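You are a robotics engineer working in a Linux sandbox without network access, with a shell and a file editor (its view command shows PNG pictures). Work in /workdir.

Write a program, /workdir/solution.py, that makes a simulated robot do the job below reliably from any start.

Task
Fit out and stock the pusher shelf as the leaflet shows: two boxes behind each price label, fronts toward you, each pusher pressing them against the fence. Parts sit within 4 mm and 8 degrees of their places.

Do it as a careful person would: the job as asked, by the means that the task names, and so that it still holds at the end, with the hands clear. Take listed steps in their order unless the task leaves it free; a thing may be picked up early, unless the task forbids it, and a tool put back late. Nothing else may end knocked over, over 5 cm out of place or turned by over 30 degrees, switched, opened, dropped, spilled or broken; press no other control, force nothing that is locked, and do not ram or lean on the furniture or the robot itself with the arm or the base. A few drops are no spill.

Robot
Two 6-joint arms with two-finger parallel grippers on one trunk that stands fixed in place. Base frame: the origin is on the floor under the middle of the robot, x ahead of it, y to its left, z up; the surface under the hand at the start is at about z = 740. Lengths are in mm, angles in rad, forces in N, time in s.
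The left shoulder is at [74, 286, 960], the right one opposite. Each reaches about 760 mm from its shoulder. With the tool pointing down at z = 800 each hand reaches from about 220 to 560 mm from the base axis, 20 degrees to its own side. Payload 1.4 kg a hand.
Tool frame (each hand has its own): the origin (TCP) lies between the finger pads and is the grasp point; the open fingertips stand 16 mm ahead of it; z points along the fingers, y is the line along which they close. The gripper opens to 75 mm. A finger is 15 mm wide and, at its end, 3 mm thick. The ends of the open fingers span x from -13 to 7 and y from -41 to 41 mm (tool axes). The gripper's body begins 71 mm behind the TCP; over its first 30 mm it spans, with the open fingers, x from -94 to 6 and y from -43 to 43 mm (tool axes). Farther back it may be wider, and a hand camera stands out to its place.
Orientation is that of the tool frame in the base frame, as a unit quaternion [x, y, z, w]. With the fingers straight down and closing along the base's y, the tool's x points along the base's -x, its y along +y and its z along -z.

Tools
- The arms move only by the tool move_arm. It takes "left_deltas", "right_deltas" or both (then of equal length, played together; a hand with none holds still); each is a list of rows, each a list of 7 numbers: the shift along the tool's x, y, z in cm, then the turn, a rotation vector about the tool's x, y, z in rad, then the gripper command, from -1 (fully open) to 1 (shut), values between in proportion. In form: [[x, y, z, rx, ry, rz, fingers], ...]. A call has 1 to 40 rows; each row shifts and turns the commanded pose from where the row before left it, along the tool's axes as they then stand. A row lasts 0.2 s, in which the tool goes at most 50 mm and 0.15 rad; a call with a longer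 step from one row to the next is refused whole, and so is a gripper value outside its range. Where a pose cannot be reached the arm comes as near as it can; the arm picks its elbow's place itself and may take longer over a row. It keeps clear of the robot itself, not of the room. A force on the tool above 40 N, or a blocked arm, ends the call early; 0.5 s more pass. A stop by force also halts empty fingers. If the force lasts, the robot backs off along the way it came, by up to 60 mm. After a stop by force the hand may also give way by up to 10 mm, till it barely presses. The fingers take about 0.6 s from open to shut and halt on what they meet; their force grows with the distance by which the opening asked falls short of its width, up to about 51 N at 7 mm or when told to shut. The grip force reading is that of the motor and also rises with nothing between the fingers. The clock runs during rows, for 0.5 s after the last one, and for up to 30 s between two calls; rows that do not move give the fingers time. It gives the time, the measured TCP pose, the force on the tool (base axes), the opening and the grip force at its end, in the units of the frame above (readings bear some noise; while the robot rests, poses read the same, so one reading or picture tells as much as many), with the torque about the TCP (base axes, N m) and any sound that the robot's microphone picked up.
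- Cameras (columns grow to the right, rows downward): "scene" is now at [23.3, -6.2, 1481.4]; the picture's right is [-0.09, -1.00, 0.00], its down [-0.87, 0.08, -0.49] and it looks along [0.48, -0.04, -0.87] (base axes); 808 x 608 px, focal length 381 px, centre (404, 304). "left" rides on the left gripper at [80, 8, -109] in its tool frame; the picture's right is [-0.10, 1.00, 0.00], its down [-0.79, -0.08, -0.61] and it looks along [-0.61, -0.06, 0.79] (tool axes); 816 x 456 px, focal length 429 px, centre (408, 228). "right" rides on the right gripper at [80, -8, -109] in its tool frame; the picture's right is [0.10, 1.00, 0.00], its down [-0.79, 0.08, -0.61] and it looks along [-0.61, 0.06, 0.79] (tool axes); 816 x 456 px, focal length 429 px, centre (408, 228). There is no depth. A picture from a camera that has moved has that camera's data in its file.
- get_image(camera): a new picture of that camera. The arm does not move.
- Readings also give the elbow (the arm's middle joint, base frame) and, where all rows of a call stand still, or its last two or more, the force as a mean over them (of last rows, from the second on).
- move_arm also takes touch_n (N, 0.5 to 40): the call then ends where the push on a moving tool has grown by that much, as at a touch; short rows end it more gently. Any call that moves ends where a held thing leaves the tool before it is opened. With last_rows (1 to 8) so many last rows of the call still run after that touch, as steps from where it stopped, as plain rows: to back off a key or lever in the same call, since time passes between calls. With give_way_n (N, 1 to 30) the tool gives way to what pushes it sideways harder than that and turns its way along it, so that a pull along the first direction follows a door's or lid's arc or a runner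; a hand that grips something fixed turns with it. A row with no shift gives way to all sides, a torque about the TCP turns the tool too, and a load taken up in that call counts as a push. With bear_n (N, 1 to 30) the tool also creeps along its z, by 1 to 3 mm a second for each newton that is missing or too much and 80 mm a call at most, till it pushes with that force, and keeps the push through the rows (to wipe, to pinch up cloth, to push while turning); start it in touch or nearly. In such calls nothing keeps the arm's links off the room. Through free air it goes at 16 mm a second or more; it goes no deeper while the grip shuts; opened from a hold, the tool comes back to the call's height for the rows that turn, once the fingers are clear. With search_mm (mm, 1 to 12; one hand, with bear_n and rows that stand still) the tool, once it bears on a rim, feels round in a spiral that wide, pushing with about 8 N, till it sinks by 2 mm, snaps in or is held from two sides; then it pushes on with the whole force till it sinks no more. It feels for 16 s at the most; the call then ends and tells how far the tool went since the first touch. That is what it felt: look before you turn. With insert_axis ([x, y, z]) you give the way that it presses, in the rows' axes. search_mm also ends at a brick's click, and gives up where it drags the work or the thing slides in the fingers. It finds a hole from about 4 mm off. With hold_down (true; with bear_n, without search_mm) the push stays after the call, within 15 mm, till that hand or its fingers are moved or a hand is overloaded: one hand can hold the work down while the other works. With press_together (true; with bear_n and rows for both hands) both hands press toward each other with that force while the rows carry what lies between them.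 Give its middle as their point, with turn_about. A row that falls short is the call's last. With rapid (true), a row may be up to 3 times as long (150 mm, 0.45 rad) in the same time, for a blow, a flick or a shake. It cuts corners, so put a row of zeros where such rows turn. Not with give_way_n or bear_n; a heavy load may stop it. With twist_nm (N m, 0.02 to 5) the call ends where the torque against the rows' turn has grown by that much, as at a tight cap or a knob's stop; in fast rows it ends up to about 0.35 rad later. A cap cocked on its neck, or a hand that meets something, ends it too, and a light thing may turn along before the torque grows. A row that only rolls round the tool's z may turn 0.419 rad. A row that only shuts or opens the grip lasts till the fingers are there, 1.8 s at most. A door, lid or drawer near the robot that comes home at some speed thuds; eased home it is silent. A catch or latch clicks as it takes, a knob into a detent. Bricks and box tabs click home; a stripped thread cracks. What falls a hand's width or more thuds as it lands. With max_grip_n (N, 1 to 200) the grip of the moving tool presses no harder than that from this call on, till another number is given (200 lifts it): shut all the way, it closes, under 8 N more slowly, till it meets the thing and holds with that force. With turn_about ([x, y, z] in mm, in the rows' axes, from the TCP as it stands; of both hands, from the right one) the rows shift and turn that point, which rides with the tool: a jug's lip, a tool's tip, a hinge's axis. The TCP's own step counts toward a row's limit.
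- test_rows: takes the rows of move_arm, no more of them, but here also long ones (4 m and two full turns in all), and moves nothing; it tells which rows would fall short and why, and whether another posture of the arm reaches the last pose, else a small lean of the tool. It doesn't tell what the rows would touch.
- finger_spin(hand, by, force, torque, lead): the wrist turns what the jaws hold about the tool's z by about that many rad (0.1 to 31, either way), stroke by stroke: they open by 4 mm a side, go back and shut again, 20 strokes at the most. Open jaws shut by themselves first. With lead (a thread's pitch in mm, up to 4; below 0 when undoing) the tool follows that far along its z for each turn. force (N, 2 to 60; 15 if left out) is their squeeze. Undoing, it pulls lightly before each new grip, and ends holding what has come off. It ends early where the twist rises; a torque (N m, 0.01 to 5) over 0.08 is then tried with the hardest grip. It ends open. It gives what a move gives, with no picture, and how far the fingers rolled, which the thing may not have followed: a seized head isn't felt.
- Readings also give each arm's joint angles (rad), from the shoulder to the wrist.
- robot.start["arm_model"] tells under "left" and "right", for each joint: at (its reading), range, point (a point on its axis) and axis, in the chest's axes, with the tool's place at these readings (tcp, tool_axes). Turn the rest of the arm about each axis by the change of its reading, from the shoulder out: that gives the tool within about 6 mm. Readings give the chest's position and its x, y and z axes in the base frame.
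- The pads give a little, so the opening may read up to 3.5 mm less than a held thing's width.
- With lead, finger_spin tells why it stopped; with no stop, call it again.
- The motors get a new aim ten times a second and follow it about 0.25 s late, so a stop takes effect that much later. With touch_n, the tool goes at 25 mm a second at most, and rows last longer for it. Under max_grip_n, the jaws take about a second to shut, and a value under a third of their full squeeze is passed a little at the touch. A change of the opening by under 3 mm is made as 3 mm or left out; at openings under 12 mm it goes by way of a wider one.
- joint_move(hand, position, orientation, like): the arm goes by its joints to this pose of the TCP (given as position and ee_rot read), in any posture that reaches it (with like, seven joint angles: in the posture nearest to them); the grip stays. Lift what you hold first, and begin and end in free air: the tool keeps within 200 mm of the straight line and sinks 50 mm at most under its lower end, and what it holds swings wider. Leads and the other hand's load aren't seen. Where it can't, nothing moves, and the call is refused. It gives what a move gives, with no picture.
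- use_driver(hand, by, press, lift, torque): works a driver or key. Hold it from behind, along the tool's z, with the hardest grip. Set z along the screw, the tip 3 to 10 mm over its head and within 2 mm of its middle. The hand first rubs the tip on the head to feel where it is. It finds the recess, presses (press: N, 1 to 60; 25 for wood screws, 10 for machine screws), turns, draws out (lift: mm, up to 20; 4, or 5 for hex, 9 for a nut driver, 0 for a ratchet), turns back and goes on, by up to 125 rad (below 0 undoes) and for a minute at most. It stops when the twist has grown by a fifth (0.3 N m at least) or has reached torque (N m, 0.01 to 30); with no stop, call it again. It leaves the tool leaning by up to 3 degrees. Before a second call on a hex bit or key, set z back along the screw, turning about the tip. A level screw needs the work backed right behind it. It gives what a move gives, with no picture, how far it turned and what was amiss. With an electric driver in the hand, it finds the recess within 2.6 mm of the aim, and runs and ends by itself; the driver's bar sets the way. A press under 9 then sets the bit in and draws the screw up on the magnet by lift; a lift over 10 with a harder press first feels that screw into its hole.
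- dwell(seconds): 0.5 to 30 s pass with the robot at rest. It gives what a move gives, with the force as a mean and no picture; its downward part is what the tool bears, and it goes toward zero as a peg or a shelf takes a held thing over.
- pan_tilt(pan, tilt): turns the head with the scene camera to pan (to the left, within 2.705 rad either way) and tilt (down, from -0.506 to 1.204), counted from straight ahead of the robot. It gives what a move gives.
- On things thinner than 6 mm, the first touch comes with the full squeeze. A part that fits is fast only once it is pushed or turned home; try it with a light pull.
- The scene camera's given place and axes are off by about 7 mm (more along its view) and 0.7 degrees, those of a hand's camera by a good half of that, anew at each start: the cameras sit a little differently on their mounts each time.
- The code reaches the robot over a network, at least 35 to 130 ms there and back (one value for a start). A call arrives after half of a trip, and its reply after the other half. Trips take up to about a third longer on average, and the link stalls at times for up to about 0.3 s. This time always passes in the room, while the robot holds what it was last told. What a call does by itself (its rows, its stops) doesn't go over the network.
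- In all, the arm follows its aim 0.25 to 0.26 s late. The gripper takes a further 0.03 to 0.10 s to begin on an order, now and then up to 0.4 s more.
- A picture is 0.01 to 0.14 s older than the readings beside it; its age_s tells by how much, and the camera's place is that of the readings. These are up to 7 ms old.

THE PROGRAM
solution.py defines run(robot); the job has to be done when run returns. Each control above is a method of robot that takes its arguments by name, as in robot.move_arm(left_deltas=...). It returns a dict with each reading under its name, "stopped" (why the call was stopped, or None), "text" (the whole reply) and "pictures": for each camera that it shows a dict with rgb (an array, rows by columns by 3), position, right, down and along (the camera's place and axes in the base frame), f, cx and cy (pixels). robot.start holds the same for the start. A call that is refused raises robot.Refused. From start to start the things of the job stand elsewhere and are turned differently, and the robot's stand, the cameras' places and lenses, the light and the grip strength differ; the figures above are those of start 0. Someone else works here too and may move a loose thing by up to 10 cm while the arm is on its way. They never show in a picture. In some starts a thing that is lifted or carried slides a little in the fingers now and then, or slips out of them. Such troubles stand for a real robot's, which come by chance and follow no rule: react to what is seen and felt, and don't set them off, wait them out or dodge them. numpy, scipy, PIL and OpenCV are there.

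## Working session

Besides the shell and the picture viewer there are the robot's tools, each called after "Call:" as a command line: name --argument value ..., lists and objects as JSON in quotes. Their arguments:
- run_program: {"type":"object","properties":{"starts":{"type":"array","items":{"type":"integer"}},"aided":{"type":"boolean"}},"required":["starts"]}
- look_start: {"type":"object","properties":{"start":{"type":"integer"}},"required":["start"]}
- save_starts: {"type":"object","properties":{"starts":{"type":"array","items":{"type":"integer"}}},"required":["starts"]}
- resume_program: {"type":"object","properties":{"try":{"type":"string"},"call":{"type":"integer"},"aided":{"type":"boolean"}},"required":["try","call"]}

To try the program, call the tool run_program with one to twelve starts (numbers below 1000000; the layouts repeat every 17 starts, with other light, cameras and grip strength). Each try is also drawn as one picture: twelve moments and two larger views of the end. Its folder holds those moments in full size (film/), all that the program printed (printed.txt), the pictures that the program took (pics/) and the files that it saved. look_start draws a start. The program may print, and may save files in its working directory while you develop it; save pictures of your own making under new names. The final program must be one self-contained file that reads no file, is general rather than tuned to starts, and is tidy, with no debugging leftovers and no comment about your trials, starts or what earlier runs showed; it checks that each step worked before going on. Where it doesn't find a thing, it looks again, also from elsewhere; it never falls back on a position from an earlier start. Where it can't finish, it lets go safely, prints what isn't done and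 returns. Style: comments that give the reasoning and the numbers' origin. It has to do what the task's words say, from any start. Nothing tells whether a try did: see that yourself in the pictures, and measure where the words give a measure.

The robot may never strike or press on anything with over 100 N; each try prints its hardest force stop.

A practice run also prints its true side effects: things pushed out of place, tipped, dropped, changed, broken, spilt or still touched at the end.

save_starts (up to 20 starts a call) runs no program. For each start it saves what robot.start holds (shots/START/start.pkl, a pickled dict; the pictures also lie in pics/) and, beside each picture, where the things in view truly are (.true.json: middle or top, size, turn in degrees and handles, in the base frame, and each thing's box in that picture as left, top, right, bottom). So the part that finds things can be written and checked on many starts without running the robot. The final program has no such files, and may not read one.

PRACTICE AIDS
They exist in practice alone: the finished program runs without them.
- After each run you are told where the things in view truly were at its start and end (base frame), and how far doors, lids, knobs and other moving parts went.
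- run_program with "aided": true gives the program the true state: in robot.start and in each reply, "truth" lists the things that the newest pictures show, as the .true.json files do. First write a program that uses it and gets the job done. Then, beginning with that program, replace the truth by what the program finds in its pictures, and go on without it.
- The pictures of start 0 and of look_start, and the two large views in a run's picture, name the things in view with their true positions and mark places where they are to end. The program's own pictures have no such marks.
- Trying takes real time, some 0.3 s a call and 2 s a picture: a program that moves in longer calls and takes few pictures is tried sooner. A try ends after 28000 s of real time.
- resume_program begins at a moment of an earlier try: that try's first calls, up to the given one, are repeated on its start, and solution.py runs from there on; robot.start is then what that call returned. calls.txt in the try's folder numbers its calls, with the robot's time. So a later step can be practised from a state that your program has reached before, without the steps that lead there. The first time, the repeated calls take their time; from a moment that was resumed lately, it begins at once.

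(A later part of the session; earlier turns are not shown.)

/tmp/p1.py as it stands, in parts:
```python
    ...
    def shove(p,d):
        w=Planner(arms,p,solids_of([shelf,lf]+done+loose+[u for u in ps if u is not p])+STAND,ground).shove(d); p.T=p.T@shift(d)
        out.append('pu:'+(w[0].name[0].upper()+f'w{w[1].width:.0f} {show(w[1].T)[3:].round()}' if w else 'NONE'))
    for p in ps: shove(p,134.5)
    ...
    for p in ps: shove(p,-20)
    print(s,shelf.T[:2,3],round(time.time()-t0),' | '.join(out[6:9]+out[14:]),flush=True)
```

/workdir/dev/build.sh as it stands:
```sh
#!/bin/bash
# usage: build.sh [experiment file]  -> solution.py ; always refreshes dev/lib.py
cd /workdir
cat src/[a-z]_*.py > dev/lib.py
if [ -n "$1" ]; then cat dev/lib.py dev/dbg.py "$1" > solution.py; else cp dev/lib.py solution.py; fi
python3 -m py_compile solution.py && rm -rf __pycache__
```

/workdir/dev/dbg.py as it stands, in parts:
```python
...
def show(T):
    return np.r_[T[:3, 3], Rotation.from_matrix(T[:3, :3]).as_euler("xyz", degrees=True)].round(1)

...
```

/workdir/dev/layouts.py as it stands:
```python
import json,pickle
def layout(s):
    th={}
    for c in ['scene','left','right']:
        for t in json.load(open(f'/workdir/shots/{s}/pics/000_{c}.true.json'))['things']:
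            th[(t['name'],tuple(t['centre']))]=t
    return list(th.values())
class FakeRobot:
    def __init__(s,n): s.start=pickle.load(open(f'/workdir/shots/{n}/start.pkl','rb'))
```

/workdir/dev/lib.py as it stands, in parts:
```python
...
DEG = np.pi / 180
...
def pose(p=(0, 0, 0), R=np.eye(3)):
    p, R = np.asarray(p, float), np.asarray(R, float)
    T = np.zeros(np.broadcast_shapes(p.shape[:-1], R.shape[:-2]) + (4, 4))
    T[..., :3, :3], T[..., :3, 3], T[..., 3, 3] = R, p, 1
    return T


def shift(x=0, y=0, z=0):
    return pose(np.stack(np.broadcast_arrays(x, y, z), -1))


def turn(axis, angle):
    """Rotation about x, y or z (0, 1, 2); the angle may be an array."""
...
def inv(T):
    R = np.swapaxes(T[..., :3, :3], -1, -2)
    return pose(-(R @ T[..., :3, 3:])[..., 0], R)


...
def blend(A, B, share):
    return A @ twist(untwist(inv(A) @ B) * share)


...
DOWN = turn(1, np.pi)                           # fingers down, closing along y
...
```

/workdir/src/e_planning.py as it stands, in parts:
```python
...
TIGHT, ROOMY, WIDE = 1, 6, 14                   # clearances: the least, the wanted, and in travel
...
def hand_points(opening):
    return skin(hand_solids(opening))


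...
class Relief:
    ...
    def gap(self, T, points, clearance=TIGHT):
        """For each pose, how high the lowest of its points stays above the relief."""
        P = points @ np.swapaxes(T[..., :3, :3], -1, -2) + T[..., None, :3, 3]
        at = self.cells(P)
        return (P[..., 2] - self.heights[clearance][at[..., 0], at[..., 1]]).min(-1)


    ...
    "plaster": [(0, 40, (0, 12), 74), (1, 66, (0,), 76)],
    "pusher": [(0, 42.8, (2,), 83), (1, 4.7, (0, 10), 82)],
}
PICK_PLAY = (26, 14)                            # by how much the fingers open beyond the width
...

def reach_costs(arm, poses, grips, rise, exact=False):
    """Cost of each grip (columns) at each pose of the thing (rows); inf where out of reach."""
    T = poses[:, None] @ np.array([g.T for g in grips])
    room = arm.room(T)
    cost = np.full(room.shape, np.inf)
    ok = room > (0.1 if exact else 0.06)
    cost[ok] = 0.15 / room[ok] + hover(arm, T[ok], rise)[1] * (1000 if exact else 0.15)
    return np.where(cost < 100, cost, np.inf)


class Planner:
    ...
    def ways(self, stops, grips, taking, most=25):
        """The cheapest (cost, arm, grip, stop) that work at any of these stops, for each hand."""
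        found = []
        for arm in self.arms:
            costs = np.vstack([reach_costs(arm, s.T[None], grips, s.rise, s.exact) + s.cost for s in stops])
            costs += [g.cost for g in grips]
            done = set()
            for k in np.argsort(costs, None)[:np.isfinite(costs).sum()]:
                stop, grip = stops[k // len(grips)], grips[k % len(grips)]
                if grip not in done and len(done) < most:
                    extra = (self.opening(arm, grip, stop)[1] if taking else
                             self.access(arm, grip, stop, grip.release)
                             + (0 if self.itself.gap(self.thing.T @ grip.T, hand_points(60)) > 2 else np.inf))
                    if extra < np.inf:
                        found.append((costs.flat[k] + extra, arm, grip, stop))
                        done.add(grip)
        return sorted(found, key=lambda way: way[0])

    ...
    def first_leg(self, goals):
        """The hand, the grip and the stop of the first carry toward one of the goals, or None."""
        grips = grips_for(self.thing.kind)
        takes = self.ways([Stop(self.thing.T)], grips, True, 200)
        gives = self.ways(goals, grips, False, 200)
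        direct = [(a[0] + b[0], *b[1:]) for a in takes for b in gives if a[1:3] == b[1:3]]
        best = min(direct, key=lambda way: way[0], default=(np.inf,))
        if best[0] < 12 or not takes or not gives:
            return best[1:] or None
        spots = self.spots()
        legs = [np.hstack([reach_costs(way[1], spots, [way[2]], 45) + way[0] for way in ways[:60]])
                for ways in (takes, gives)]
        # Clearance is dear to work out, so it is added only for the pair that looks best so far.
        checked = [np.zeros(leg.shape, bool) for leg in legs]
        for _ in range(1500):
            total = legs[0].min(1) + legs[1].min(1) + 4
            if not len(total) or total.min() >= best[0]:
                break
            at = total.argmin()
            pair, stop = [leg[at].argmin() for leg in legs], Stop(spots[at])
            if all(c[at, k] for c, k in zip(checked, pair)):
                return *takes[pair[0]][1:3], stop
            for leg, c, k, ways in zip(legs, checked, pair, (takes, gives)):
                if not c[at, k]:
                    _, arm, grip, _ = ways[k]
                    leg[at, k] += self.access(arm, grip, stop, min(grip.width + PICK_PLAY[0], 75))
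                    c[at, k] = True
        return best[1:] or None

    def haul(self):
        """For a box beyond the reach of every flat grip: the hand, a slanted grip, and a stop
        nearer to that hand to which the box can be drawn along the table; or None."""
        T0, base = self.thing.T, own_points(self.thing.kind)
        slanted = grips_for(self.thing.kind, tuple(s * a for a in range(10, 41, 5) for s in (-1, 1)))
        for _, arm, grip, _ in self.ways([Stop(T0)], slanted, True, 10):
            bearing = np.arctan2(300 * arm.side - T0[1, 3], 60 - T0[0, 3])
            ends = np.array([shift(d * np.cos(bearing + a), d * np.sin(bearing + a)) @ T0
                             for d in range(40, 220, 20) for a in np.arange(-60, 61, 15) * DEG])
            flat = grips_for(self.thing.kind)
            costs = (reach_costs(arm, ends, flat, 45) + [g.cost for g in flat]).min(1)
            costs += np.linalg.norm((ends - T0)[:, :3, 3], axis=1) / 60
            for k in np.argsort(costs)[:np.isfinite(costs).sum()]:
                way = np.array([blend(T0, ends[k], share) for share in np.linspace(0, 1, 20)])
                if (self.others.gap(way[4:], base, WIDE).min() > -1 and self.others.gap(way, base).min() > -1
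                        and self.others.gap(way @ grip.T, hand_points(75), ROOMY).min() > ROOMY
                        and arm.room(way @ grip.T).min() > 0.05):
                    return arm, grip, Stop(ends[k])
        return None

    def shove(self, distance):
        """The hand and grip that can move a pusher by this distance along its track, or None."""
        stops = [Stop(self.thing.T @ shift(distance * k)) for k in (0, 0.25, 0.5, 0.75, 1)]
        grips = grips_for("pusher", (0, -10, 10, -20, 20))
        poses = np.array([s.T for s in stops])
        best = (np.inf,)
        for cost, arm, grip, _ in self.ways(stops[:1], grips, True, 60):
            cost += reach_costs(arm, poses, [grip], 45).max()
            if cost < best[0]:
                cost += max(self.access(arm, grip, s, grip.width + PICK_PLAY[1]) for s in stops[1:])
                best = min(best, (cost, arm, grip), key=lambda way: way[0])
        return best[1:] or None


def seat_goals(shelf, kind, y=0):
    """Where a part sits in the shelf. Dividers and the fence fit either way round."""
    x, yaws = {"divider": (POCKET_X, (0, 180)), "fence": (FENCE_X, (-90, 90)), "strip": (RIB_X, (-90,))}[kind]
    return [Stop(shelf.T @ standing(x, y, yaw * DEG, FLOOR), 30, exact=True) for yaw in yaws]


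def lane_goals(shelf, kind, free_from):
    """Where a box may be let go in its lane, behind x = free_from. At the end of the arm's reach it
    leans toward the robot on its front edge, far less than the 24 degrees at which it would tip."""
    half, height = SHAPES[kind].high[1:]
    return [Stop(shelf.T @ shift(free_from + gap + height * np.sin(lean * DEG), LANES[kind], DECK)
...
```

```bash
cd /workdir; python3 - <<'E'
p='src/e_planning.py'; s=open(p).read()
s=s.replace('''    "pusher": [(0, 42.8, (2,), 83), (1, 4.7, (0, 10), 82)],
''','')
old=s[s.index("    def shove(self"):s.index("def seat_goals(")]
s=s.replace(old,'''    def shove(self, distance):
        """The hand and the two tool poses between which its shut fingers move a pusher by this
        distance along its track, or None. The fingertips reach 16 mm down its plate."""
        lean, aside, roll = np.mgrid[0:51:7, -30:31:15, -105:106:35].reshape(3, -1) * DEG
        T = self.thing.T @ shift(z=78) @ turn(1, -lean) @ turn(0, aside) @ turn(2, roll) @ DOWN @ shift(z=-15)
        points, backs, sign = hand_points(0), np.arange(6, 44, 2), np.sign(distance)
        clear = np.array([self.itself.gap(shift(-sign * b) @ T, points, ROOMY) > 0 for b in backs])
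        back = backs[clear.argmax(0)]
        starts = shift(-sign * back) @ T
        ends = shift(distance + sign * ROOMY) @ starts
        # The farther back the tips have to stay, the more of a ramp the finger is to the plate's edge.
        costs = np.where(clear.any(0), back / 4 + 2 * (lean ** 2 + aside ** 2), np.inf)
        found = []
        for arm in self.arms:
            reach = np.maximum(*(reach_costs(arm, P, [pose()], 35)[:, 0] for P in (starts, ends))) + costs
            for k in np.argsort(reach)[:min(np.isfinite(reach).sum(), 60)]:
                way = np.array([blend(starts[k], ends[k], share) for share in np.linspace(0, 1, 12)])
                if self.others.gap(way, points, ROOMY).min() > 4:
                    found.append((reach[k], arm, starts[k], ends[k]))
                    break
        return min(found, key=lambda way: way[0])[1:] if found else None


''')
s=s.replace("T = poses[:, None] @ np.array([g.T for g in grips])","T = poses[:, None] @ np.array(holds)").replace("def reach_costs(arm, poses, grips, rise","def reach_costs(arm, poses, holds, rise").replace("Cost of each grip (columns) at each pose of the thing (rows)","Cost of each tool pose on a thing (columns) at each pose of it (rows)")
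s=s.replace("reach_costs(arm, s.T[None], grips, s.rise, s.exact)","reach_costs(arm, s.T[None], holds, s.rise, s.exact)").replace("        found = []\n        for arm in self.arms:\n            costs = np.vstack","        found, holds = [], [g.T for g in grips]\n        for arm in self.arms:\n            costs = np.vstack")
s=s.replace("spots, [way[2]], 45)","spots, [way[2].T], 45)").replace("reach_costs(arm, ends, flat, 45)","reach_costs(arm, ends, [g.T for g in flat], 45)")
open(p,'w').write(s)
p='/tmp/p1.py'; s=open(p).read()
s=s.replace("f'w{w[1].width:.0f} {show(w[1].T)[3:].round()}'","f'{(inv(p.T@shift(-d))@w[1])[:3,3].round()} {show(w[1]@DOWN)[3:].round()}'").replace("out[6:9]+out[14:]","out[6:9]+out[15:]")
open(p,'w').write(s)
E
dev/build.sh; export OMP_NUM_THREADS=1; python3 /tmp/p1.py 0 1 5 13 > /tmp/o1 2>&1 & python3 /tmp/p1.py 7 10 11 > /tmp/o2 2>&1; wait; cat /tmp/o1 /tmp/o2 | tr -s ' ' | tr -d '.'
```

```text
0 [456 -50] 22 pu:L[-20 4 90] [ 30 -23 -81] | pu:R[-18 -4 92] [-18 -10 108] | pu:R[-19 4 91] [-25 20 97] | pu:L[17 8 91] [ 23 -24 -114] | pu:R[17 -8 91] [-23 -24 114] | pu:R[16 -4 92] [-11 -12 107]
1 [506 100] 17 pu:L[-19 0 92] [ 20 5 -104] | pu:L[-20 4 90] [ 30 -23 -81] | pu:R[-20 -4 90] [-30 -23 81] | pu:L[19 4 92] [ 24 -8 -110] | pu:L[19 4 91] [-31 3 65] | pu:R[22 -8 89] [-37 -18 119]
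5 [506 50] 16 pu:L[-20 4 90] [ 30 -23 -81] | pu:L[-20 4 90] [ 30 -23 -81] | pu:R[-20 -4 90] [-30 -23 81] | pu:L[19 4 92] [ 24 -8 -110] | pu:L[22 8 89] [ 37 -18 -119] | pu:R[19 -4 91] [ 31 3 -65]
13 [356 -50] 18 pu:L[-16 0 93] [ 7 2 -105] | pu:R[-16 0 93] [ -7 2 105] | pu:R[-16 0 93] [ -7 2 105] | pu:L[16 4 92] [-5 14 69] | pu:R[16 -4 92] [ 5 14 -69] | pu:R[16 0 93] [ -0 -0 -70]
7 [506 0] 26 pu:L[-20 4 90] [ 30 -23 -81] | pu:R[-20 -4 90] [-30 -23 81] | pu:R[-20 -4 90] [-30 -23 81] | pu:L[19 4 91] [-31 3 65] | pu:R[22 -8 89] [-37 -18 119] | pu:R[19 -4 91] [ 31 3 -65]
10 [ 506 -100] 24 pu:L[-20 4 90] [ 30 -23 -81] | pu:R[-20 -4 90] [-30 -23 81] | pu:R[-19 4 91] [-25 20 97] | pu:L[22 8 89] [ 37 -18 -119] | pu:R[19 -4 91] [ 31 3 -65] | pu:R[19 -4 92] [-24 -8 110]
11 [506 50] 16 pu:L[-20 4 90] [ 30 -23 -81] | pu:L[-20 4 90] [ 30 -23 -81] | pu:R[-20 -4 90] [-30 -23 81] | pu:L[19 4 92] [ 24 -8 -110] | pu:L[22 8 89] [ 37 -18 -119] | pu:R[19 -4 91] [ 31 3 -65]
```

```bash
cd /workdir; ls; wc -l src/* dev/*; cat src/a_geometry.py src/b_shapes.py
```

```text
dev
pics
runs
shots
solution.py
src
start0
   141 src/a_geometry.py
   125 src/b_shapes.py
   191 src/c_vision.py
   186 src/d_arm.py
   327 src/e_planning.py
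    28 dev/ba.py
    39 dev/ba1.py
    17 dev/ba2.py
    31 dev/ba3.py
    51 dev/ba4.py
    29 dev/ba5.py
     9 dev/ba6.py
    40 dev/base0.py
    54 dev/base1.py
     6 dev/build.sh
    48 dev/dbg.py
    23 dev/e1.py
    20 dev/e2.py
    14 dev/e3.py
    18 dev/e4.py
    34 dev/kin.py
     9 dev/layouts.py
   970 dev/lib.py
    11 dev/mont.py
     8 dev/pics.sh
   111 dev/vis0.py
    14 dev/zoom.py
  2554 total
"""Fit out and stock the pusher shelf.

The leaflet's steps: four dividers, the fence, the price strip, the pushers back until they lock,
a first row of boxes, a second row, and the pushers let forward against the boxes.

The parts fit with about 1 mm of play while the arms' readings are off by up to 10 mm and
6 degrees, so everything rests on matching the edges of known shapes in the pictures. The shelf
is the reference: each arm learns its own errors from looks at it.
Lengths are in mm. A pose is a 4x4 matrix; a twist is a shift followed by a rotation vector.
"""
import functools
import itertools

import cv2
import numpy as np
from scipy.spatial import ConvexHull
from scipy.spatial.transform import Rotation

DEG = np.pi / 180
TABLE = 740.0                                   # height of the table top
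SIDE = {"left": 1, "right": -1}


# ------------------------------------------------------------------ poses

def pose(p=(0, 0, 0), R=np.eye(3)):
    p, R = np.asarray(p, float), np.asarray(R, float)
    T = np.zeros(np.broadcast_shapes(p.shape[:-1], R.shape[:-2]) + (4, 4))
    T[..., :3, :3], T[..., :3, 3], T[..., 3, 3] = R, p, 1
    return T


def shift(x=0, y=0, z=0):
    return pose(np.stack(np.broadcast_arrays(x, y, z), -1))


def turn(axis, angle):
    """Rotation about x, y or z (0, 1, 2); the angle may be an array."""
    T = pose(np.zeros(np.shape(angle) + (3,)))
    i, j = (axis + 1) % 3, (axis + 2) % 3
    T[..., i, i] = T[..., j, j] = np.cos(angle)
    T[..., j, i], T[..., i, j] = np.sin(angle), -np.sin(angle)
    return T


def inv(T):
    R = np.swapaxes(T[..., :3, :3], -1, -2)
    return pose(-(R @ T[..., :3, 3:])[..., 0], R)


def put(T, points):
    return points @ T[:3, :3].T + T[:3, 3]


def twist(v):
    return pose(v[:3], Rotation.from_rotvec(v[3:]).as_matrix())


def untwist(T):
    return np.r_[T[:3, 3], Rotation.from_matrix(T[:3, :3]).as_rotvec()]


def blend(A, B, share):
    return A @ twist(untwist(inv(A) @ B) * share)


def spread(mm, degrees):
    """Covariance of a twist from its standard deviations."""
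    return np.diag(np.r_[np.broadcast_to(mm, 3), np.broadcast_to(degrees, 3) * DEG] ** 2)


def standing(x, y, yaw, z=TABLE):
    return shift(x, y, z) @ turn(2, yaw)


def yaw_of(T):
    return np.arctan2(T[..., 1, 0], T[..., 0, 0])


DOWN = turn(1, np.pi)                           # fingers down, closing along y


# ------------------------------------------------------------------ arm kinematics
# Link lengths and ranges are those of robot.start["arm_model"], without its locked third joint.

Q_LOW = np.array([-2.58, -1.535, 0.24, -1.535, 0.035, -2.059])   # the elbow is straight at 0.24
Q_HIGH = np.array([3.01, 2.059, 3.054, 1.535, 3.106, 2.059])
UPPER_ARM, FOREARM, ELBOW_BEND = 264.0, np.hypot(245, 60), np.arctan2(60, 245)
WRIST_DROP = 74.0
TCP = np.array([44.0, 0, 166.3])                # from the wrist's last two axes, in tool axes


def links(side, q):
    """Poses of shoulder, elbow, wrist and tool for the joint angles q."""
    q = np.moveaxis(np.asarray(q, float), -1, 0)
    shoulder = shift(60, 300 * side, 960) @ turn(2, -side * q[0]) @ shift(x=20) @ turn(1, q[1])
    elbow = shoulder @ shift(z=UPPER_ARM) @ turn(1, q[2] - np.pi / 2)
    wrist = elbow @ shift(245, 0, 60) @ turn(1, q[3] - np.pi / 2)
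    tool = (wrist @ shift(z=-WRIST_DROP) @ turn(0, side * (q[4] - np.pi / 2))
            @ turn(2, side * q[5]) @ DOWN @ shift(*TCP))
    return shoulder, elbow, wrist, tool


def solve_joints(side, T):
    """Joint angles for tool poses, elbow up. Out of reach the elbow falls below its range."""
    w = (T @ np.r_[-TCP, 1])[..., :3] - [60, 300 * side, 960]
    swing = np.arctan2(w[..., 1], w[..., 0])
    M = turn(2, -swing) @ T @ DOWN
    pitch = np.arctan2(M[..., 0, 2], M[..., 2, 2])
    r = np.hypot(w[..., 0], w[..., 1]) - 20 + WRIST_DROP * np.sin(pitch)
    z = w[..., 2] + WRIST_DROP * np.cos(pitch)
    d = np.hypot(r, z)
    inner = np.clip((UPPER_ARM ** 2 + FOREARM ** 2 - d * d) / (2 * UPPER_ARM * FOREARM), -1, 1)
    bend = np.pi - np.arccos(inner)
    lift = np.arctan2(r, z) - np.arctan2(FOREARM * np.sin(bend), UPPER_ARM + FOREARM * np.cos(bend))
    elbow = bend + ELBOW_BEND - np.maximum(d - UPPER_ARM - FOREARM, 0) / 100
    return np.stack([-side * swing, lift, elbow, pitch + np.pi - lift - elbow,
                     np.pi / 2 - side * np.arcsin(np.clip(M[..., 1, 2], -1, 1)),
                     side * np.arctan2(M[..., 1, 0], M[..., 1, 1])], -1)


def joint_room(q):
    """Angle left to the nearest joint limit. A nearly straight elbow steers badly."""
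    room = np.minimum(q - Q_LOW, Q_HIGH - q)
    return np.minimum(room.min(-1), room[..., 2] - 0.25)


def gravity_torques(side, q, load):
    """Torques (N m) on the joints from estimated link masses and the load (kg) in the fingers."""
    shoulder, elbow, wrist, tool = links(side, q)
    s, e, w, t = (T[..., :3, 3] for T in (shoulder, elbow, wrist, tool))
    hand = (tool @ [-40, 0, -110, 1])[..., :3]
    masses = [(1.2, (s + e) / 2), (1.0, (e + w) / 2), (0.4, w), (0.9, hand), (load, t)]
    pivot = (wrist @ [0, 0, -WRIST_DROP, 1])[..., :3]
    joints = [(s, shoulder[..., :3, 1]), (e, shoulder[..., :3, 1]), (w, shoulder[..., :3, 1]),
              (pivot, side * wrist[..., :3, 0])]
    torques = np.zeros(np.shape(q))
    for k, (point, axis) in enumerate(joints):
        lever = sum(m * (c - point) for m, c in masses[min(k, 3):])
        torques[..., k + 1] = 9.81e-3 * (lever[..., 0] * axis[..., 1] - lever[..., 1] * axis[..., 0])
    return torques


# ------------------------------------------------------------------ shapes

def block(x, y, z):
    return np.array(list(itertools.product(x, y, z)), float)


def across(outline, y):
    """Prism from an outline in x and z."""
    return np.array([(x, side, z) for x, z in outline for side in y], float)


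class Shape:
    """A union of convex solids, each given by its corners. Faces of one tint that lie flush
    show no edge between them."""

    def __init__(self, solids, tints=None):
        planes, first, edges, tint, count = [], [], [], [], 0
        for k, corners in enumerate(solids):
            faces = ConvexHull(corners).equations
            faces = faces[np.unique(faces.round(4) + 0.0, axis=0, return_index=True)[1]]
            on = (np.abs(corners @ faces[:, :3].T + faces[:, 3]) < 1e-3).astype(int)
            edges += list(np.argwhere(np.triu(on @ on.T >= 2, 1)) + count)
            first.append(len(planes))
            planes += list(faces)
            tint += [tints[k] if tints else 0] * len(faces)
            count += len(corners)
        self.solids, self.corners = solids, np.vstack(solids)
        self.planes, self.first, self.edges, self.tint = map(np.array, (planes, first, edges, tint))
        self.owner = np.searchsorted(self.first, np.arange(len(planes)), "right") - 1
        self.low, self.high = self.corners.min(0), self.corners.max(0)

    def hit(self, origin, rays):
        """How far along each ray the shape is met (inf: not at all), and on which face."""
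        depth, face = np.full(len(rays), np.inf), np.zeros(len(rays), int)
        a, b = ((bound - origin) / (rays + 1e-12) for bound in (self.low - 1, self.high + 1))
        near = np.nonzero(np.minimum(a, b).max(1) < np.maximum(a, b).min(1))[0]
        if len(near):
            slope = rays[near] @ self.planes[:, :3].T + 1e-12
            reach = -(self.planes[:, :3] @ origin + self.planes[:, 3]) / slope
            inward = np.where(slope < 0, reach, -np.inf)
            enter = np.maximum.reduceat(inward, self.first, 1)
            leave = np.minimum.reduceat(np.where(slope > 0, reach, np.inf), self.first, 1)
            enter[(enter > leave) | (enter < 0)] = np.inf
            depth[near] = enter.min(1)
            face[near] = np.where(self.owner == enter.argmin(1)[:, None], inward, -np.inf).argmax(1)
        return depth, face


# The kit's measures come from fitting these shapes to close pictures from all sides.
# Shelf axes: x away from the robot, y to the left, the origin on the table.
FLOOR, DECK = 10.0, 22.0                        # heights of the slots' floor and of the lanes
POCKET_X, POCKET_YS = 74, (163, 37, -89, -163)
FENCE_X, RIB_X = -19.2, -41.15
LANES = {"rose": 100, "tea": -26, "plaster": -126}   # as the price labels read from the left
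PUSHER_X, PUSHER_LOCK = -7.65, 134.5            # its plate at rest, and its way to the lock


def shelf_shape():
    wide, high = (-179.2, 179.2), (FLOOR, DECK)
    solids = [block((-48, 166.7), wide, (0, FLOOR)),
              block((RIB_X - 1, RIB_X + 1), (-160, 160), (FLOOR, 26.8))]
    solids += [block(x, wide, high) for x in ((-31.2, -26.4), (-12, -9.1), (156.7, 166.7))]
    solids += [block((-26.4, -12), (170.6 * s, 179.2 * s), high) for s in (-1, 1)]
    rims = [wide[1]] + [y + 9.4 * s for y in POCKET_YS for s in (1, -1)] + [wide[0]]
    solids += [block((-9.1, 156.7), rims[k:k + 2], high) for k in range(0, 10, 2)]
    tracks = [block((-7, 153.7), (y - 5.9, y + 5.9), (DECK - 1, DECK + 0.05)) for y in LANES.values()]
    return Shape(solids + tracks, [0] * len(solids) + [1] * 3)


def pusher_shape():
    angles = (np.arange(8) + 0.5) * np.pi / 4
    spring = across(np.c_[15.45 + 12.1 * np.cos(angles), 39.5 + 12.1 * np.sin(angles)], (-10, 10))
    return Shape([block((-2.35, 2.35), (-21.4, 21.4), (23, 93.7)),
                  block((2.35, 31.35), (-15.9, 15.9), (23, 26.8)), spring], [0, 0, 1])


def slab(length, thickness, z):
    return block((-length / 2, length / 2), (-thickness / 2, thickness / 2), z)


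# Loose things stand on z = 0 with their length along x; a printed front faces their -y.
SHAPES = {
    "shelf": shelf_shape(),
    "pusher": pusher_shape(),
    "leaflet": Shape([np.array([(x, y, z) for x in (-210, 210)
                                for y, z in ((-68, 1), (66, 266), (120, 266), (120, 1))], float)]),
    "divider": Shape([slab(163, 16, (0, 12)),
                      across([(-80, 12), (80, 12), (80, 50), (66, 66), (-66, 66), (-80, 50)],
                             (-1.45, 1.45))]),
    "fence": Shape([slab(340, 12, (0, 12)), slab(340, 3.6, (12, 46))]),
    "strip": Shape([slab(328, 10.8, (0, 30))]),
    "rose": Shape([slab(118, 42, (0, 82))]),
    "tea": Shape([slab(118, 42, (0, 82))]),
    "plaster": Shape([slab(66, 40, (0, 90))]),
}

# Sections of a finger from the tip up: z, x range, y range outward from the pad's tip.
FINGER = [(14.8, (-5.6, 6.5), (0, 2.8)), (-12.1, (-29.3, 6.6), (0.8, 7.5)),
          (-48, (-52, 6.8), (1.9, 22.3)), (-63, (-92, 6.8), (2.3, 22.5))]


def finger_solids(opening):
    solids = []
    for s in (-1, 1):
        rings = [block(x, s * (opening / 2 + np.array(y)), [z]) for z, x, y in FINGER]
        solids += [np.vstack(rings[k:k + 2]) for k in range(3)]
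    return solids


def hand_solids(opening):
    """Fingers, their slides, the gripper's body, its motor and the camera on its stick."""
    half = opening / 2 + 23
    return finger_solids(opening) + [
        block((-94, 7), (-half, half), (-72, -54)), block((-94, 6), (-43, 43), (-101, -71)),
        block((-78, -10), (-34, 34), (-170, -101)), block((-10, 75), (-14, 14), (-128, -112)),
        block((68, 108), (-24, 24), (-140, -98))]


class Thing:
    """A shape at a pose T. C is the covariance of a twist in its own axes; None: it is fixed."""

    def __init__(self, kind, T, C=None, shape=None):
        self.kind, self.T, self.C, self.shape = kind, T, C, shape or SHAPES[kind]
```

```bash
cd /workdir; cat src/c_vision.py
```

```text
# ------------------------------------------------------------------ matching edges in pictures

class View:
    """A picture, its camera's pose T with covariance C, and a mask of what the robot hides."""

    def __init__(self, picture):
        self.rgb = picture["rgb"]
        self.image = cv2.GaussianBlur(self.rgb.astype(np.float32), (0, 0), 0.6)
        self.f, self.centre = picture["f"], np.array([picture["cx"], picture["cy"]]) - 0.5
        u, _, v = np.linalg.svd(np.array([picture[k] for k in ("right", "down", "along")]).T)
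        self.given = pose(picture["position"], u @ v)
        self.T, self.C = self.given, spread(6, 0.6)
        self.size = np.array(self.rgb.shape[1::-1])
        self.hidden = np.zeros(self.rgb.shape[:2], bool)

    def pixels(self, points):
        P = put(inv(self.T), points)
        return self.centre + self.f * P[..., :2] / np.maximum(P[..., 2:], 1)

    def rays(self, uv):
        return np.c_[(uv - self.centre) / self.f, np.ones(len(uv))] @ self.T[:3, :3].T

    def on_level(self, uv, z):
        rays = self.rays(uv)
        return self.T[:3, 3] + rays * ((z - self.T[2, 3]) / np.minimum(rays[:, 2:], -1e-3))

    def shows(self, uv):
        ok = (uv > 4).all(-1) & (uv < self.size - 5).all(-1)
        ok[ok] = ~self.hidden[uv[ok][:, 1].astype(int), uv[ok][:, 0].astype(int)]
        return ok

    def colours(self, uv):
        flat = uv.reshape(-1, 2).astype(np.float32)
        grid = np.resize(flat, (len(flat) // 1024 + 1, 1024, 2))   # remap limits its map's sides
        found = cv2.remap(self.image, grid, None, cv2.INTER_CUBIC, borderMode=cv2.BORDER_REPLICATE)
        return found.reshape(-1, 3)[:len(flat)].reshape(uv.shape[:-1] + (3,))

    def cover(self, solids, margin=0):
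        """Mask of the pixels that convex solids (corners in base axes) cover."""
        mask = np.zeros(self.hidden.shape, np.uint8)
        for corners in solids:
            P = put(inv(self.T), corners)
            front, back = P[P[:, 2] >= 8], P[P[:, 2] < 8]
            if len(front):
                share = (front[:, None, 2:] - 8) / (front[:, None, 2:] - back[:, 2:])
                P = np.vstack([front, (front[:, None] + share * (back - front[:, None])).reshape(-1, 3)])
                uv = self.centre + self.f * P[:, :2] / P[:, 2:]
                cv2.fillConvexPoly(mask, cv2.convexHull(uv.round().astype(np.int32)), 1)
        return cv2.dilate(mask, np.ones((2 * margin + 1,) * 2)) > 0

    def cast(self, uv, things):
        """Depth, surface normal and surface number of what each pixel shows."""
        rays = self.rays(uv)
        depth, normal, surface = np.full(len(uv), 1e5), np.zeros((len(uv), 3)), np.full(len(uv), -1)
        for k, thing in enumerate(things):
            R = thing.T[:3, :3]
            d, face = thing.shape.hit((self.T[:3, 3] - thing.T[:3, 3]) @ R, rays @ R)
            m = d < depth
            depth[m], normal[m] = d[m], thing.shape.planes[face[m], :3] @ R.T
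            surface[m] = 2 * k + thing.shape.tint[face[m]]
        return depth, normal, surface

    def edges(self, thing, things, gap=6):
        """Points on the visible edges of a thing: edge number, place in the thing's axes,
        pixel, and the edge's normal in the picture (pointing outward on the outline)."""
        A, B = (thing.shape.corners[thing.shape.edges[:, k]] for k in (0, 1))
        M = inv(self.T) @ thing.T
        scale = self.f / np.maximum(put(M, (A + B) / 2)[:, 2], 100)
        count = np.clip(np.linalg.norm(B - A, axis=1) * scale / gap + 0.5, 0, 200).astype(int)
        edge = np.repeat(np.arange(len(count)), count)
        share = (np.arange(len(edge)) - np.repeat(np.cumsum(count) - count, count) + 0.5) / count[edge]
        X = A[edge] + (B - A)[edge] * share[:, None]
        P, along = put(M, X), (B - A)[edge] @ M[:3, :3].T
        z = np.maximum(P[:, 2:], 1)
        uv = self.centre + self.f * P[:, :2] / z
        tangent = along[:, :2] - P[:, :2] / z * along[:, 2:]
        length = np.linalg.norm(tangent, axis=1, keepdims=True) + 1e-9
        n = tangent[:, ::-1] * [-1, 1] / length
        ok = (z[:, 0] > 30) & self.shows(uv) & ((length * self.f / z)[:, 0] > 4)
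        edge, X, z, uv, n = edge[ok], X[ok], z[ok, 0], uv[ok], n[ok]
        # An edge shows where the rays just beside it meet different surfaces, one of them at it.
        (d1, n1, s1), (d2, n2, s2) = (self.cast(uv + k * n, things) for k in (-0.03, 0.03))
        ok = np.abs(np.minimum(d1, d2) - z) < 0.6 + 0.002 * z
        ok &= (s1 != s2) | ((n1 * n2).sum(1) < 0.95) | (np.abs(d1 - d2) > 4)
        n = n * np.where(d1 > d2, -1, 1)[:, None]
        twins = np.unique(np.c_[uv[ok] / 2, 2 * n[ok] ** 2].round(), axis=0, return_index=True)[1]
        ok = np.nonzero(ok)[0][np.sort(twins)]
        return edge[ok], X[ok], uv[ok], n[ok], np.abs(d1 - d2)[ok] > 1e4

    def steps(self, uv, n, reach):
        """Brightness steps along each normal: their offsets, and strengths from 0 to 1."""
        k = np.arange(-reach - 1.5, reach + 1.6, 0.5)
        line = uv[:, None] + k[:, None] * n[:, None]
        beside = (n[:, ::-1] * [1, -1])[:, None]
        profile = sum(self.colours(line + a * beside) for a in (-3, -1.5, 0, 1.5, 3)) / 5
        slope = np.sqrt(((profile[:, 2:] - profile[:, :-2]) ** 2).mean(2))
        a, b, c = slope[:, :-2], slope[:, 1:-1], slope[:, 2:]
        peak = (b > a) & (b >= c) & (b > 1.5)       # grain alone gives steps of about 1
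        offset = k[2:-2] + 0.25 * peak * (a - c) / np.minimum(a - 2 * b + c, -1e-6)
        return offset, peak * b / (b + 5)

    def edge_field(self, blur):
        """Per pixel, the doubled direction of the brightness slope, saturating with its size."""
        root = np.sqrt(np.maximum(self.image, 0))
        gx, gy = (cv2.Sobel(root, cv2.CV_32F, *order) / 8 for order in ((1, 0), (0, 1)))
        xx, yy, xy = ((a * b).mean(2) for a, b in ((gx, gx), (gy, gy), (gx, gy)))
        field = np.dstack([xx - yy, 2 * xy]) / (xx + yy + 0.2 ** 2)[..., None]
        field[self.hidden] = 0
        return cv2.GaussianBlur(field, (0, 0), blur)


def doubled(n):
    return np.stack([n[..., 0] ** 2 - n[..., 1] ** 2, 2 * n[..., 0] * n[..., 1]], -1)


def fit(view, used, things, widths=(2.5, 1.5, 1, 0.7), outline_only=False):
    """Move the camera and the loose things among `used`, as far as their covariances allow, until
    their edges lie on the picture's. Each round looks for steps within a narrower width (pixels).
    Updates poses and covariances; returns for each thing how well its edges match (0 to 1) and
    how many points of them show."""
    free = [view] + [t for t in used if t.C is not None]
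    starts, size = [b.T for b in free], 6 * len(free)
    prior = np.zeros((size, size))
    for k, b in enumerate(free):
        prior[6 * k:6 * k + 6, 6 * k:6 * k + 6] = np.linalg.inv(b.C + spread(1e-3, 1e-4))
    for width in widths:
        parts = []
        for k, thing in enumerate(used):
            edge, X, uv, n, outline = view.edges(thing, things)
            if outline_only:
                edge, X, uv, n = edge[outline], X[outline], uv[outline], n[outline]
            M = inv(view.T) @ thing.T
            P = put(M, X)
            slope = view.f / P[:, 2:] * np.c_[n, -(n * P[:, :2]).sum(1) / P[:, 2]]
            J = np.zeros((len(X), size))
            J[:, :6] = -np.c_[slope, np.cross(P, slope)]
            if thing.C is not None:
                at, own = 6 * free.index(thing), slope @ M[:3, :3]
                J[:, at:at + 6] = np.c_[own, np.cross(X, own)]
            # Points on one edge share their errors, so a long edge counts less than its points.
            parts.append((J, uv, n, 1 / (2 + np.bincount(edge)[edge] / 10), np.full(len(X), k)))
        J, uv, n, trust, owner = (np.concatenate(column) for column in zip(*parts))
        offset, strength = view.steps(uv, n, int(2 * width + 2))
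        moved = np.concatenate([untwist(inv(T) @ b.T) for T, b in zip(starts, free)])
        x, each = np.zeros(size), np.arange(len(J))
        for _ in range(5):
            match = strength * np.exp(-0.5 * ((offset - (J @ x)[:, None]) / width) ** 2)
            best = match.argmax(1)
            weighted = J.T * (match[each, best] * trust / width ** 2)
            H = weighted @ J + prior
            x = np.linalg.solve(H, weighted @ offset[each, best] - prior @ moved)
        for k, b in enumerate(free):
            b.T = b.T @ twist(x[6 * k:6 * k + 6])
    C = np.linalg.inv(H)
    for k, b in enumerate(free):
        b.C = C[6 * k:6 * k + 6, 6 * k:6 * k + 6]
    counts = np.bincount(owner, minlength=len(used))
    return np.bincount(owner, match[each, best], len(used)) / np.maximum(counts, 1), counts


def aim_camera(view, used, things, reach, rolls, tries=5):
    """Fit a camera whose pose is too uncertain for `fit` alone: slide the expected edges over the
    picture by up to `reach` pixels at several rolls, and refine the best few places."""
    found = [view.edges(t, things, 12) for t in used]
    X = np.vstack([put(t.T, f[1]) for t, f in zip(used, found)])
    direction = doubled(np.vstack([f[3] for f in found]))
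    if len(X) < 10:
        return 0.0
    T0, C0, pad = view.T, view.C, reach + 80
    field = np.pad(view.edge_field(2.5), ((pad, pad), (pad, pad), (0, 0)))
    depth, places = np.median(put(inv(T0), X)[:, 2]), []
    for roll in rolls:
        view.T = T0 @ turn(2, roll * DEG)
        at = view.pixels(X).round().astype(int).clip(-70, view.size + 70) + pad
        score = sum(field[v - reach:v + reach + 1:3, u - reach:u + reach + 1:3] @ d
                    for (u, v), d in zip(at, direction)).astype(np.float32)
        for j, i in np.argwhere(score == cv2.dilate(score, np.ones((3, 3)))):
            du, dv = (3 * i - reach) / view.f, (3 * j - reach) / view.f
            # The camera is off both in place and in direction; let each explain a part.
            step = np.r_[-0.3 * depth * du, -0.3 * depth * dv, 0, 0.65 * dv, -0.65 * du, 0]
            places.append((score[j, i], view.T @ twist(step)))
    results = []
    for _, T in sorted(places, key=lambda p: -p[0])[:tries]:
        view.T, view.C = T, C0
        match, counts = fit(view, used, things, (5, 3, 2, 1.2, 0.7))
        results.append((match @ counts / max(counts.sum(), len(X)), view.T))
    match, view.T = max(results, key=lambda r: r[0])
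    view.C = C0
    return match
```

```bash
cd /workdir; cat src/d_arm.py
```

```text
# ------------------------------------------------------------------ the arms

class Trouble(Exception):
    """A step went wrong in a way that a fresh look and another try may mend."""


class Arm:
    """One arm, steered by its true poses. Its errors are learnt with a Kalman filter: the seat of
    its base (6 numbers), joint offsets (6), sag per torque (6) and the camera's seat (6)."""

    SAG = np.array([0, 0.06, 0.12, 1.0, 1.0, 0]) * DEG          # usual values, per N m
    SCATTER = spread(0.5, 0.15)                                 # what the model leaves unexplained

    def __init__(self, robot, name):
        self.robot, self.name, self.side = robot, name, SIDE[name]
        self.held, self.grip, self.load = None, None, 0.0       # thing, its pose in the tool, kg
        self.x = np.r_[np.zeros(12), self.SAG, np.zeros(6)]
        self.P = np.diag(np.r_[[8] * 3, [0.7 * DEG] * 3, np.array([1, 1, 1, 3, 3, 3]) * DEG,
                               0.7 * self.SAG + 1e-5, 3, 3, 5, [0.3 * DEG] * 3] ** 2)
        self.take(robot.start)
        self.fingers = 1 - self.opening / 37.5
        self.mount = inv(self.read) @ View(robot.start["pictures"][name]).given

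    def take(self, reply):
        """Note the readings. The joint angles tell the tool's turn more finely than ee_rot."""
        angles = np.delete(reply[self.name + "_joint angles"], 2)
        self.read = pose(reply[self.name + "_position"], links(self.side, angles)[3][:3, :3])
        self.q = solve_joints(self.side, self.read)
        self.opening = reply[self.name + "_gripper_width"]
        self.force = np.array(reply[self.name + "_contact_force"])
        self.text, self.stopped = reply["text"], reply["stopped"]

    def base(self, x):
        seat = shift(60, 300 * self.side, 900)
        return seat @ twist(x[:6]) @ inv(seat)

    def joint_errors(self, q, x):
        return x[6:12] + x[12:18] * gravity_torques(self.side, q, self.load)

    def true_links(self, q, x=None):
        x = self.x if x is None else x
        return [self.base(x) @ T for T in links(self.side, q + self.joint_errors(q, x))]

    @property
    def T(self):
        """The tool's true pose."""
        return self.true_links(self.q)[3]

    @property
    def camera_seat(self):
        return self.mount @ twist(self.x[18:])

    def joints_for(self, T):
        """The readings at which the tool is truly at T."""
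        q = solve_joints(self.side, inv(self.base(self.x)) @ T)
        return q - self.joint_errors(q - self.x[6:12], self.x)

    def room(self, T):
        return joint_room(self.joints_for(T))

    def solids(self):
        """Rough hulls of the whole arm, for masking it in pictures."""
        *joints, tool = self.true_links(self.q)
        ball = block(*[(-48, 48)] * 3)
        balls = [put(T, ball) for T in joints + [tool @ shift(*-TCP)]]
        return ([np.vstack(balls[k:k + 2]) for k in range(3)]
                + [put(tool, s) for s in hand_solids(self.opening)])

    # ---- learning

    def camera_model(self, q):
        """The camera's true pose at these readings, and its slopes by the error numbers."""
        def camera(x):
            return self.true_links(q, x)[3] @ self.mount @ twist(x[18:])
        T = camera(self.x)
        return T, np.array([untwist(inv(T) @ camera(self.x + d)) for d in 1e-5 * np.eye(24)]).T * 1e5

    def look(self):
        """A hand picture, placed by what is known of the arm."""
        view = View(self.robot.get_image(camera=self.name)["pictures"][self.name])
        view.q = solve_joints(self.side, view.given @ inv(self.mount))
        view.T, slopes = self.camera_model(view.q)
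        view.C = slopes @ self.P @ slopes.T + self.SCATTER
        view.expected = view.T, view.C
        tool = view.T @ inv(self.camera_seat)
        view.hidden = view.cover([put(tool, s) for s in hand_solids(self.opening)[:8]], 4)
        return view

    def learn(self, view):
        """Take over what a fit against the shelf has told about the camera's pose."""
        T0, C0 = view.expected
        gain = self.P @ self.camera_model(view.q)[1].T @ np.linalg.inv(C0)
        self.x = self.x + gain @ untwist(inv(T0) @ view.T)
        self.P = self.P - gain @ (C0 - view.C) @ gain.T

    def find_fingers(self):
        """Learn the camera's seat from the fingers' outline. Returns how well that matched."""
        view = self.look()
        view.hidden[:] = False
        view.hidden[335:] = True                # below this row the slides join the outline
        # The fingers are the darkest thing in sight; clipping the rest removes its edges.
        view.T = self.camera_seat
        inside = view.cover(finger_solids(self.opening)) & ~view.hidden
        view.image = np.minimum(view.image, 1.7 * np.percentile(view.image[inside], 60))
        fingers = Thing("fingers", pose(), shape=Shape(finger_solids(self.opening)))
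        T0, view.C = view.T, self.P[18:, 18:].copy()
        C0 = view.C
        for widths in ((20, 14, 10, 7, 5, 3), (2, 1.2, 0.7)):
            # Wide rounds only bring the outline near; the covariance must not hold them back.
            view.C = C0 * (25 if widths[0] > 2 else 1)
            match = fit(view, [fingers], [fingers], widths, outline_only=True)[0][0]
        if match > 0.45:
            C = view.C + spread(0.2, 0.05)
            gain = self.P[:, 18:] @ np.linalg.inv(C0)
            self.x = self.x + gain @ untwist(inv(T0) @ view.T)
            self.P = self.P - gain @ (C0 - C) @ gain.T
        return match

    # ---- moving

    def rows_through(self, readings, step):
        """Rows that lead from the first reading through the others, at most `step` mm each."""
        rows, (at, *readings) = [], readings
        for T in readings:
            v = untwist(inv(at) @ T)
            n = int(max(np.linalg.norm(v[:3]) / step, np.linalg.norm(v[3:]) / 0.14)) + 1
            for k in range(n):
                along = twist(v * k / n)[:3, :3].T @ v[:3]
                rows.append([*(along / n / 10), *(v[3:] / n), self.fingers])
            at = T
        return rows

    def play(self, rows, **options):
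        rows = [[float(number) for number in row] for row in rows]
        for k in range(0, len(rows), 40):
            self.take(self.robot.move_arm(**{self.name + "_deltas": rows[k:k + 40]}, **options))
            if self.held is not None:
                self.held.T = self.T @ self.grip
            if self.stopped:
                break
        return self.stopped

    def still(self, count=1):
        return [[0, 0, 0, 0, 0, 0, self.fingers]] * count

    def move(self, *poses, step=30, **options):
        """Straight moves through true poses. Returns why it stopped early, or None."""
        readings = [self.read] + [links(self.side, self.joints_for(T))[3] for T in poses]
        stopped = self.play(self.rows_through(readings, step), **options)
        self.aim = self.read if stopped else readings[-1]
        return stopped

    def relax(self):
        """After a move that pressed on something, bring the command back to where the tool is."""
        self.play(self.rows_through([self.aim, self.read], 10))
        self.aim = self.read

    def swing(self, *postures):
        """Move evenly in the joints, which stays within their ranges."""
        readings, q = [self.read], self.q
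        for goal in postures:
            between = q + (goal - q) * np.linspace(0, 1, 60)[:, None]
            T = links(self.side, between)[3]
            steps = [untwist(d) for d in inv(T[:-1]) @ T[1:]]
            rows = sum(max(np.linalg.norm(v[:3]) / 42, np.linalg.norm(v[3:]) / 0.125) for v in steps)
            n = int(rows) + 1
            readings += list(links(self.side, q + (goal - q) * np.arange(1, n + 1)[:, None] / n)[3])
            q = goal
        return self.play(self.rows_through(readings, 49))

    def miss(self, T):
        """How far the tool is from T: mm and degrees."""
        v = untwist(inv(self.T) @ T)
        return np.linalg.norm(v[:3]), np.linalg.norm(v[3:]) / DEG

    def settle(self, T, mm=0.7, degrees=0.3, tries=4):
        """Friction leaves the tool short of its command; add the rest until it is there."""
        for _ in range(tries):
            if np.all(np.less(self.miss(T), (mm, degrees))) or self.move(T):
                break

    def open_to(self, width, **options):
        self.fingers = float(np.clip(1 - width / 37.5, -1, 1))
        return self.play(self.still(2), **options)
```

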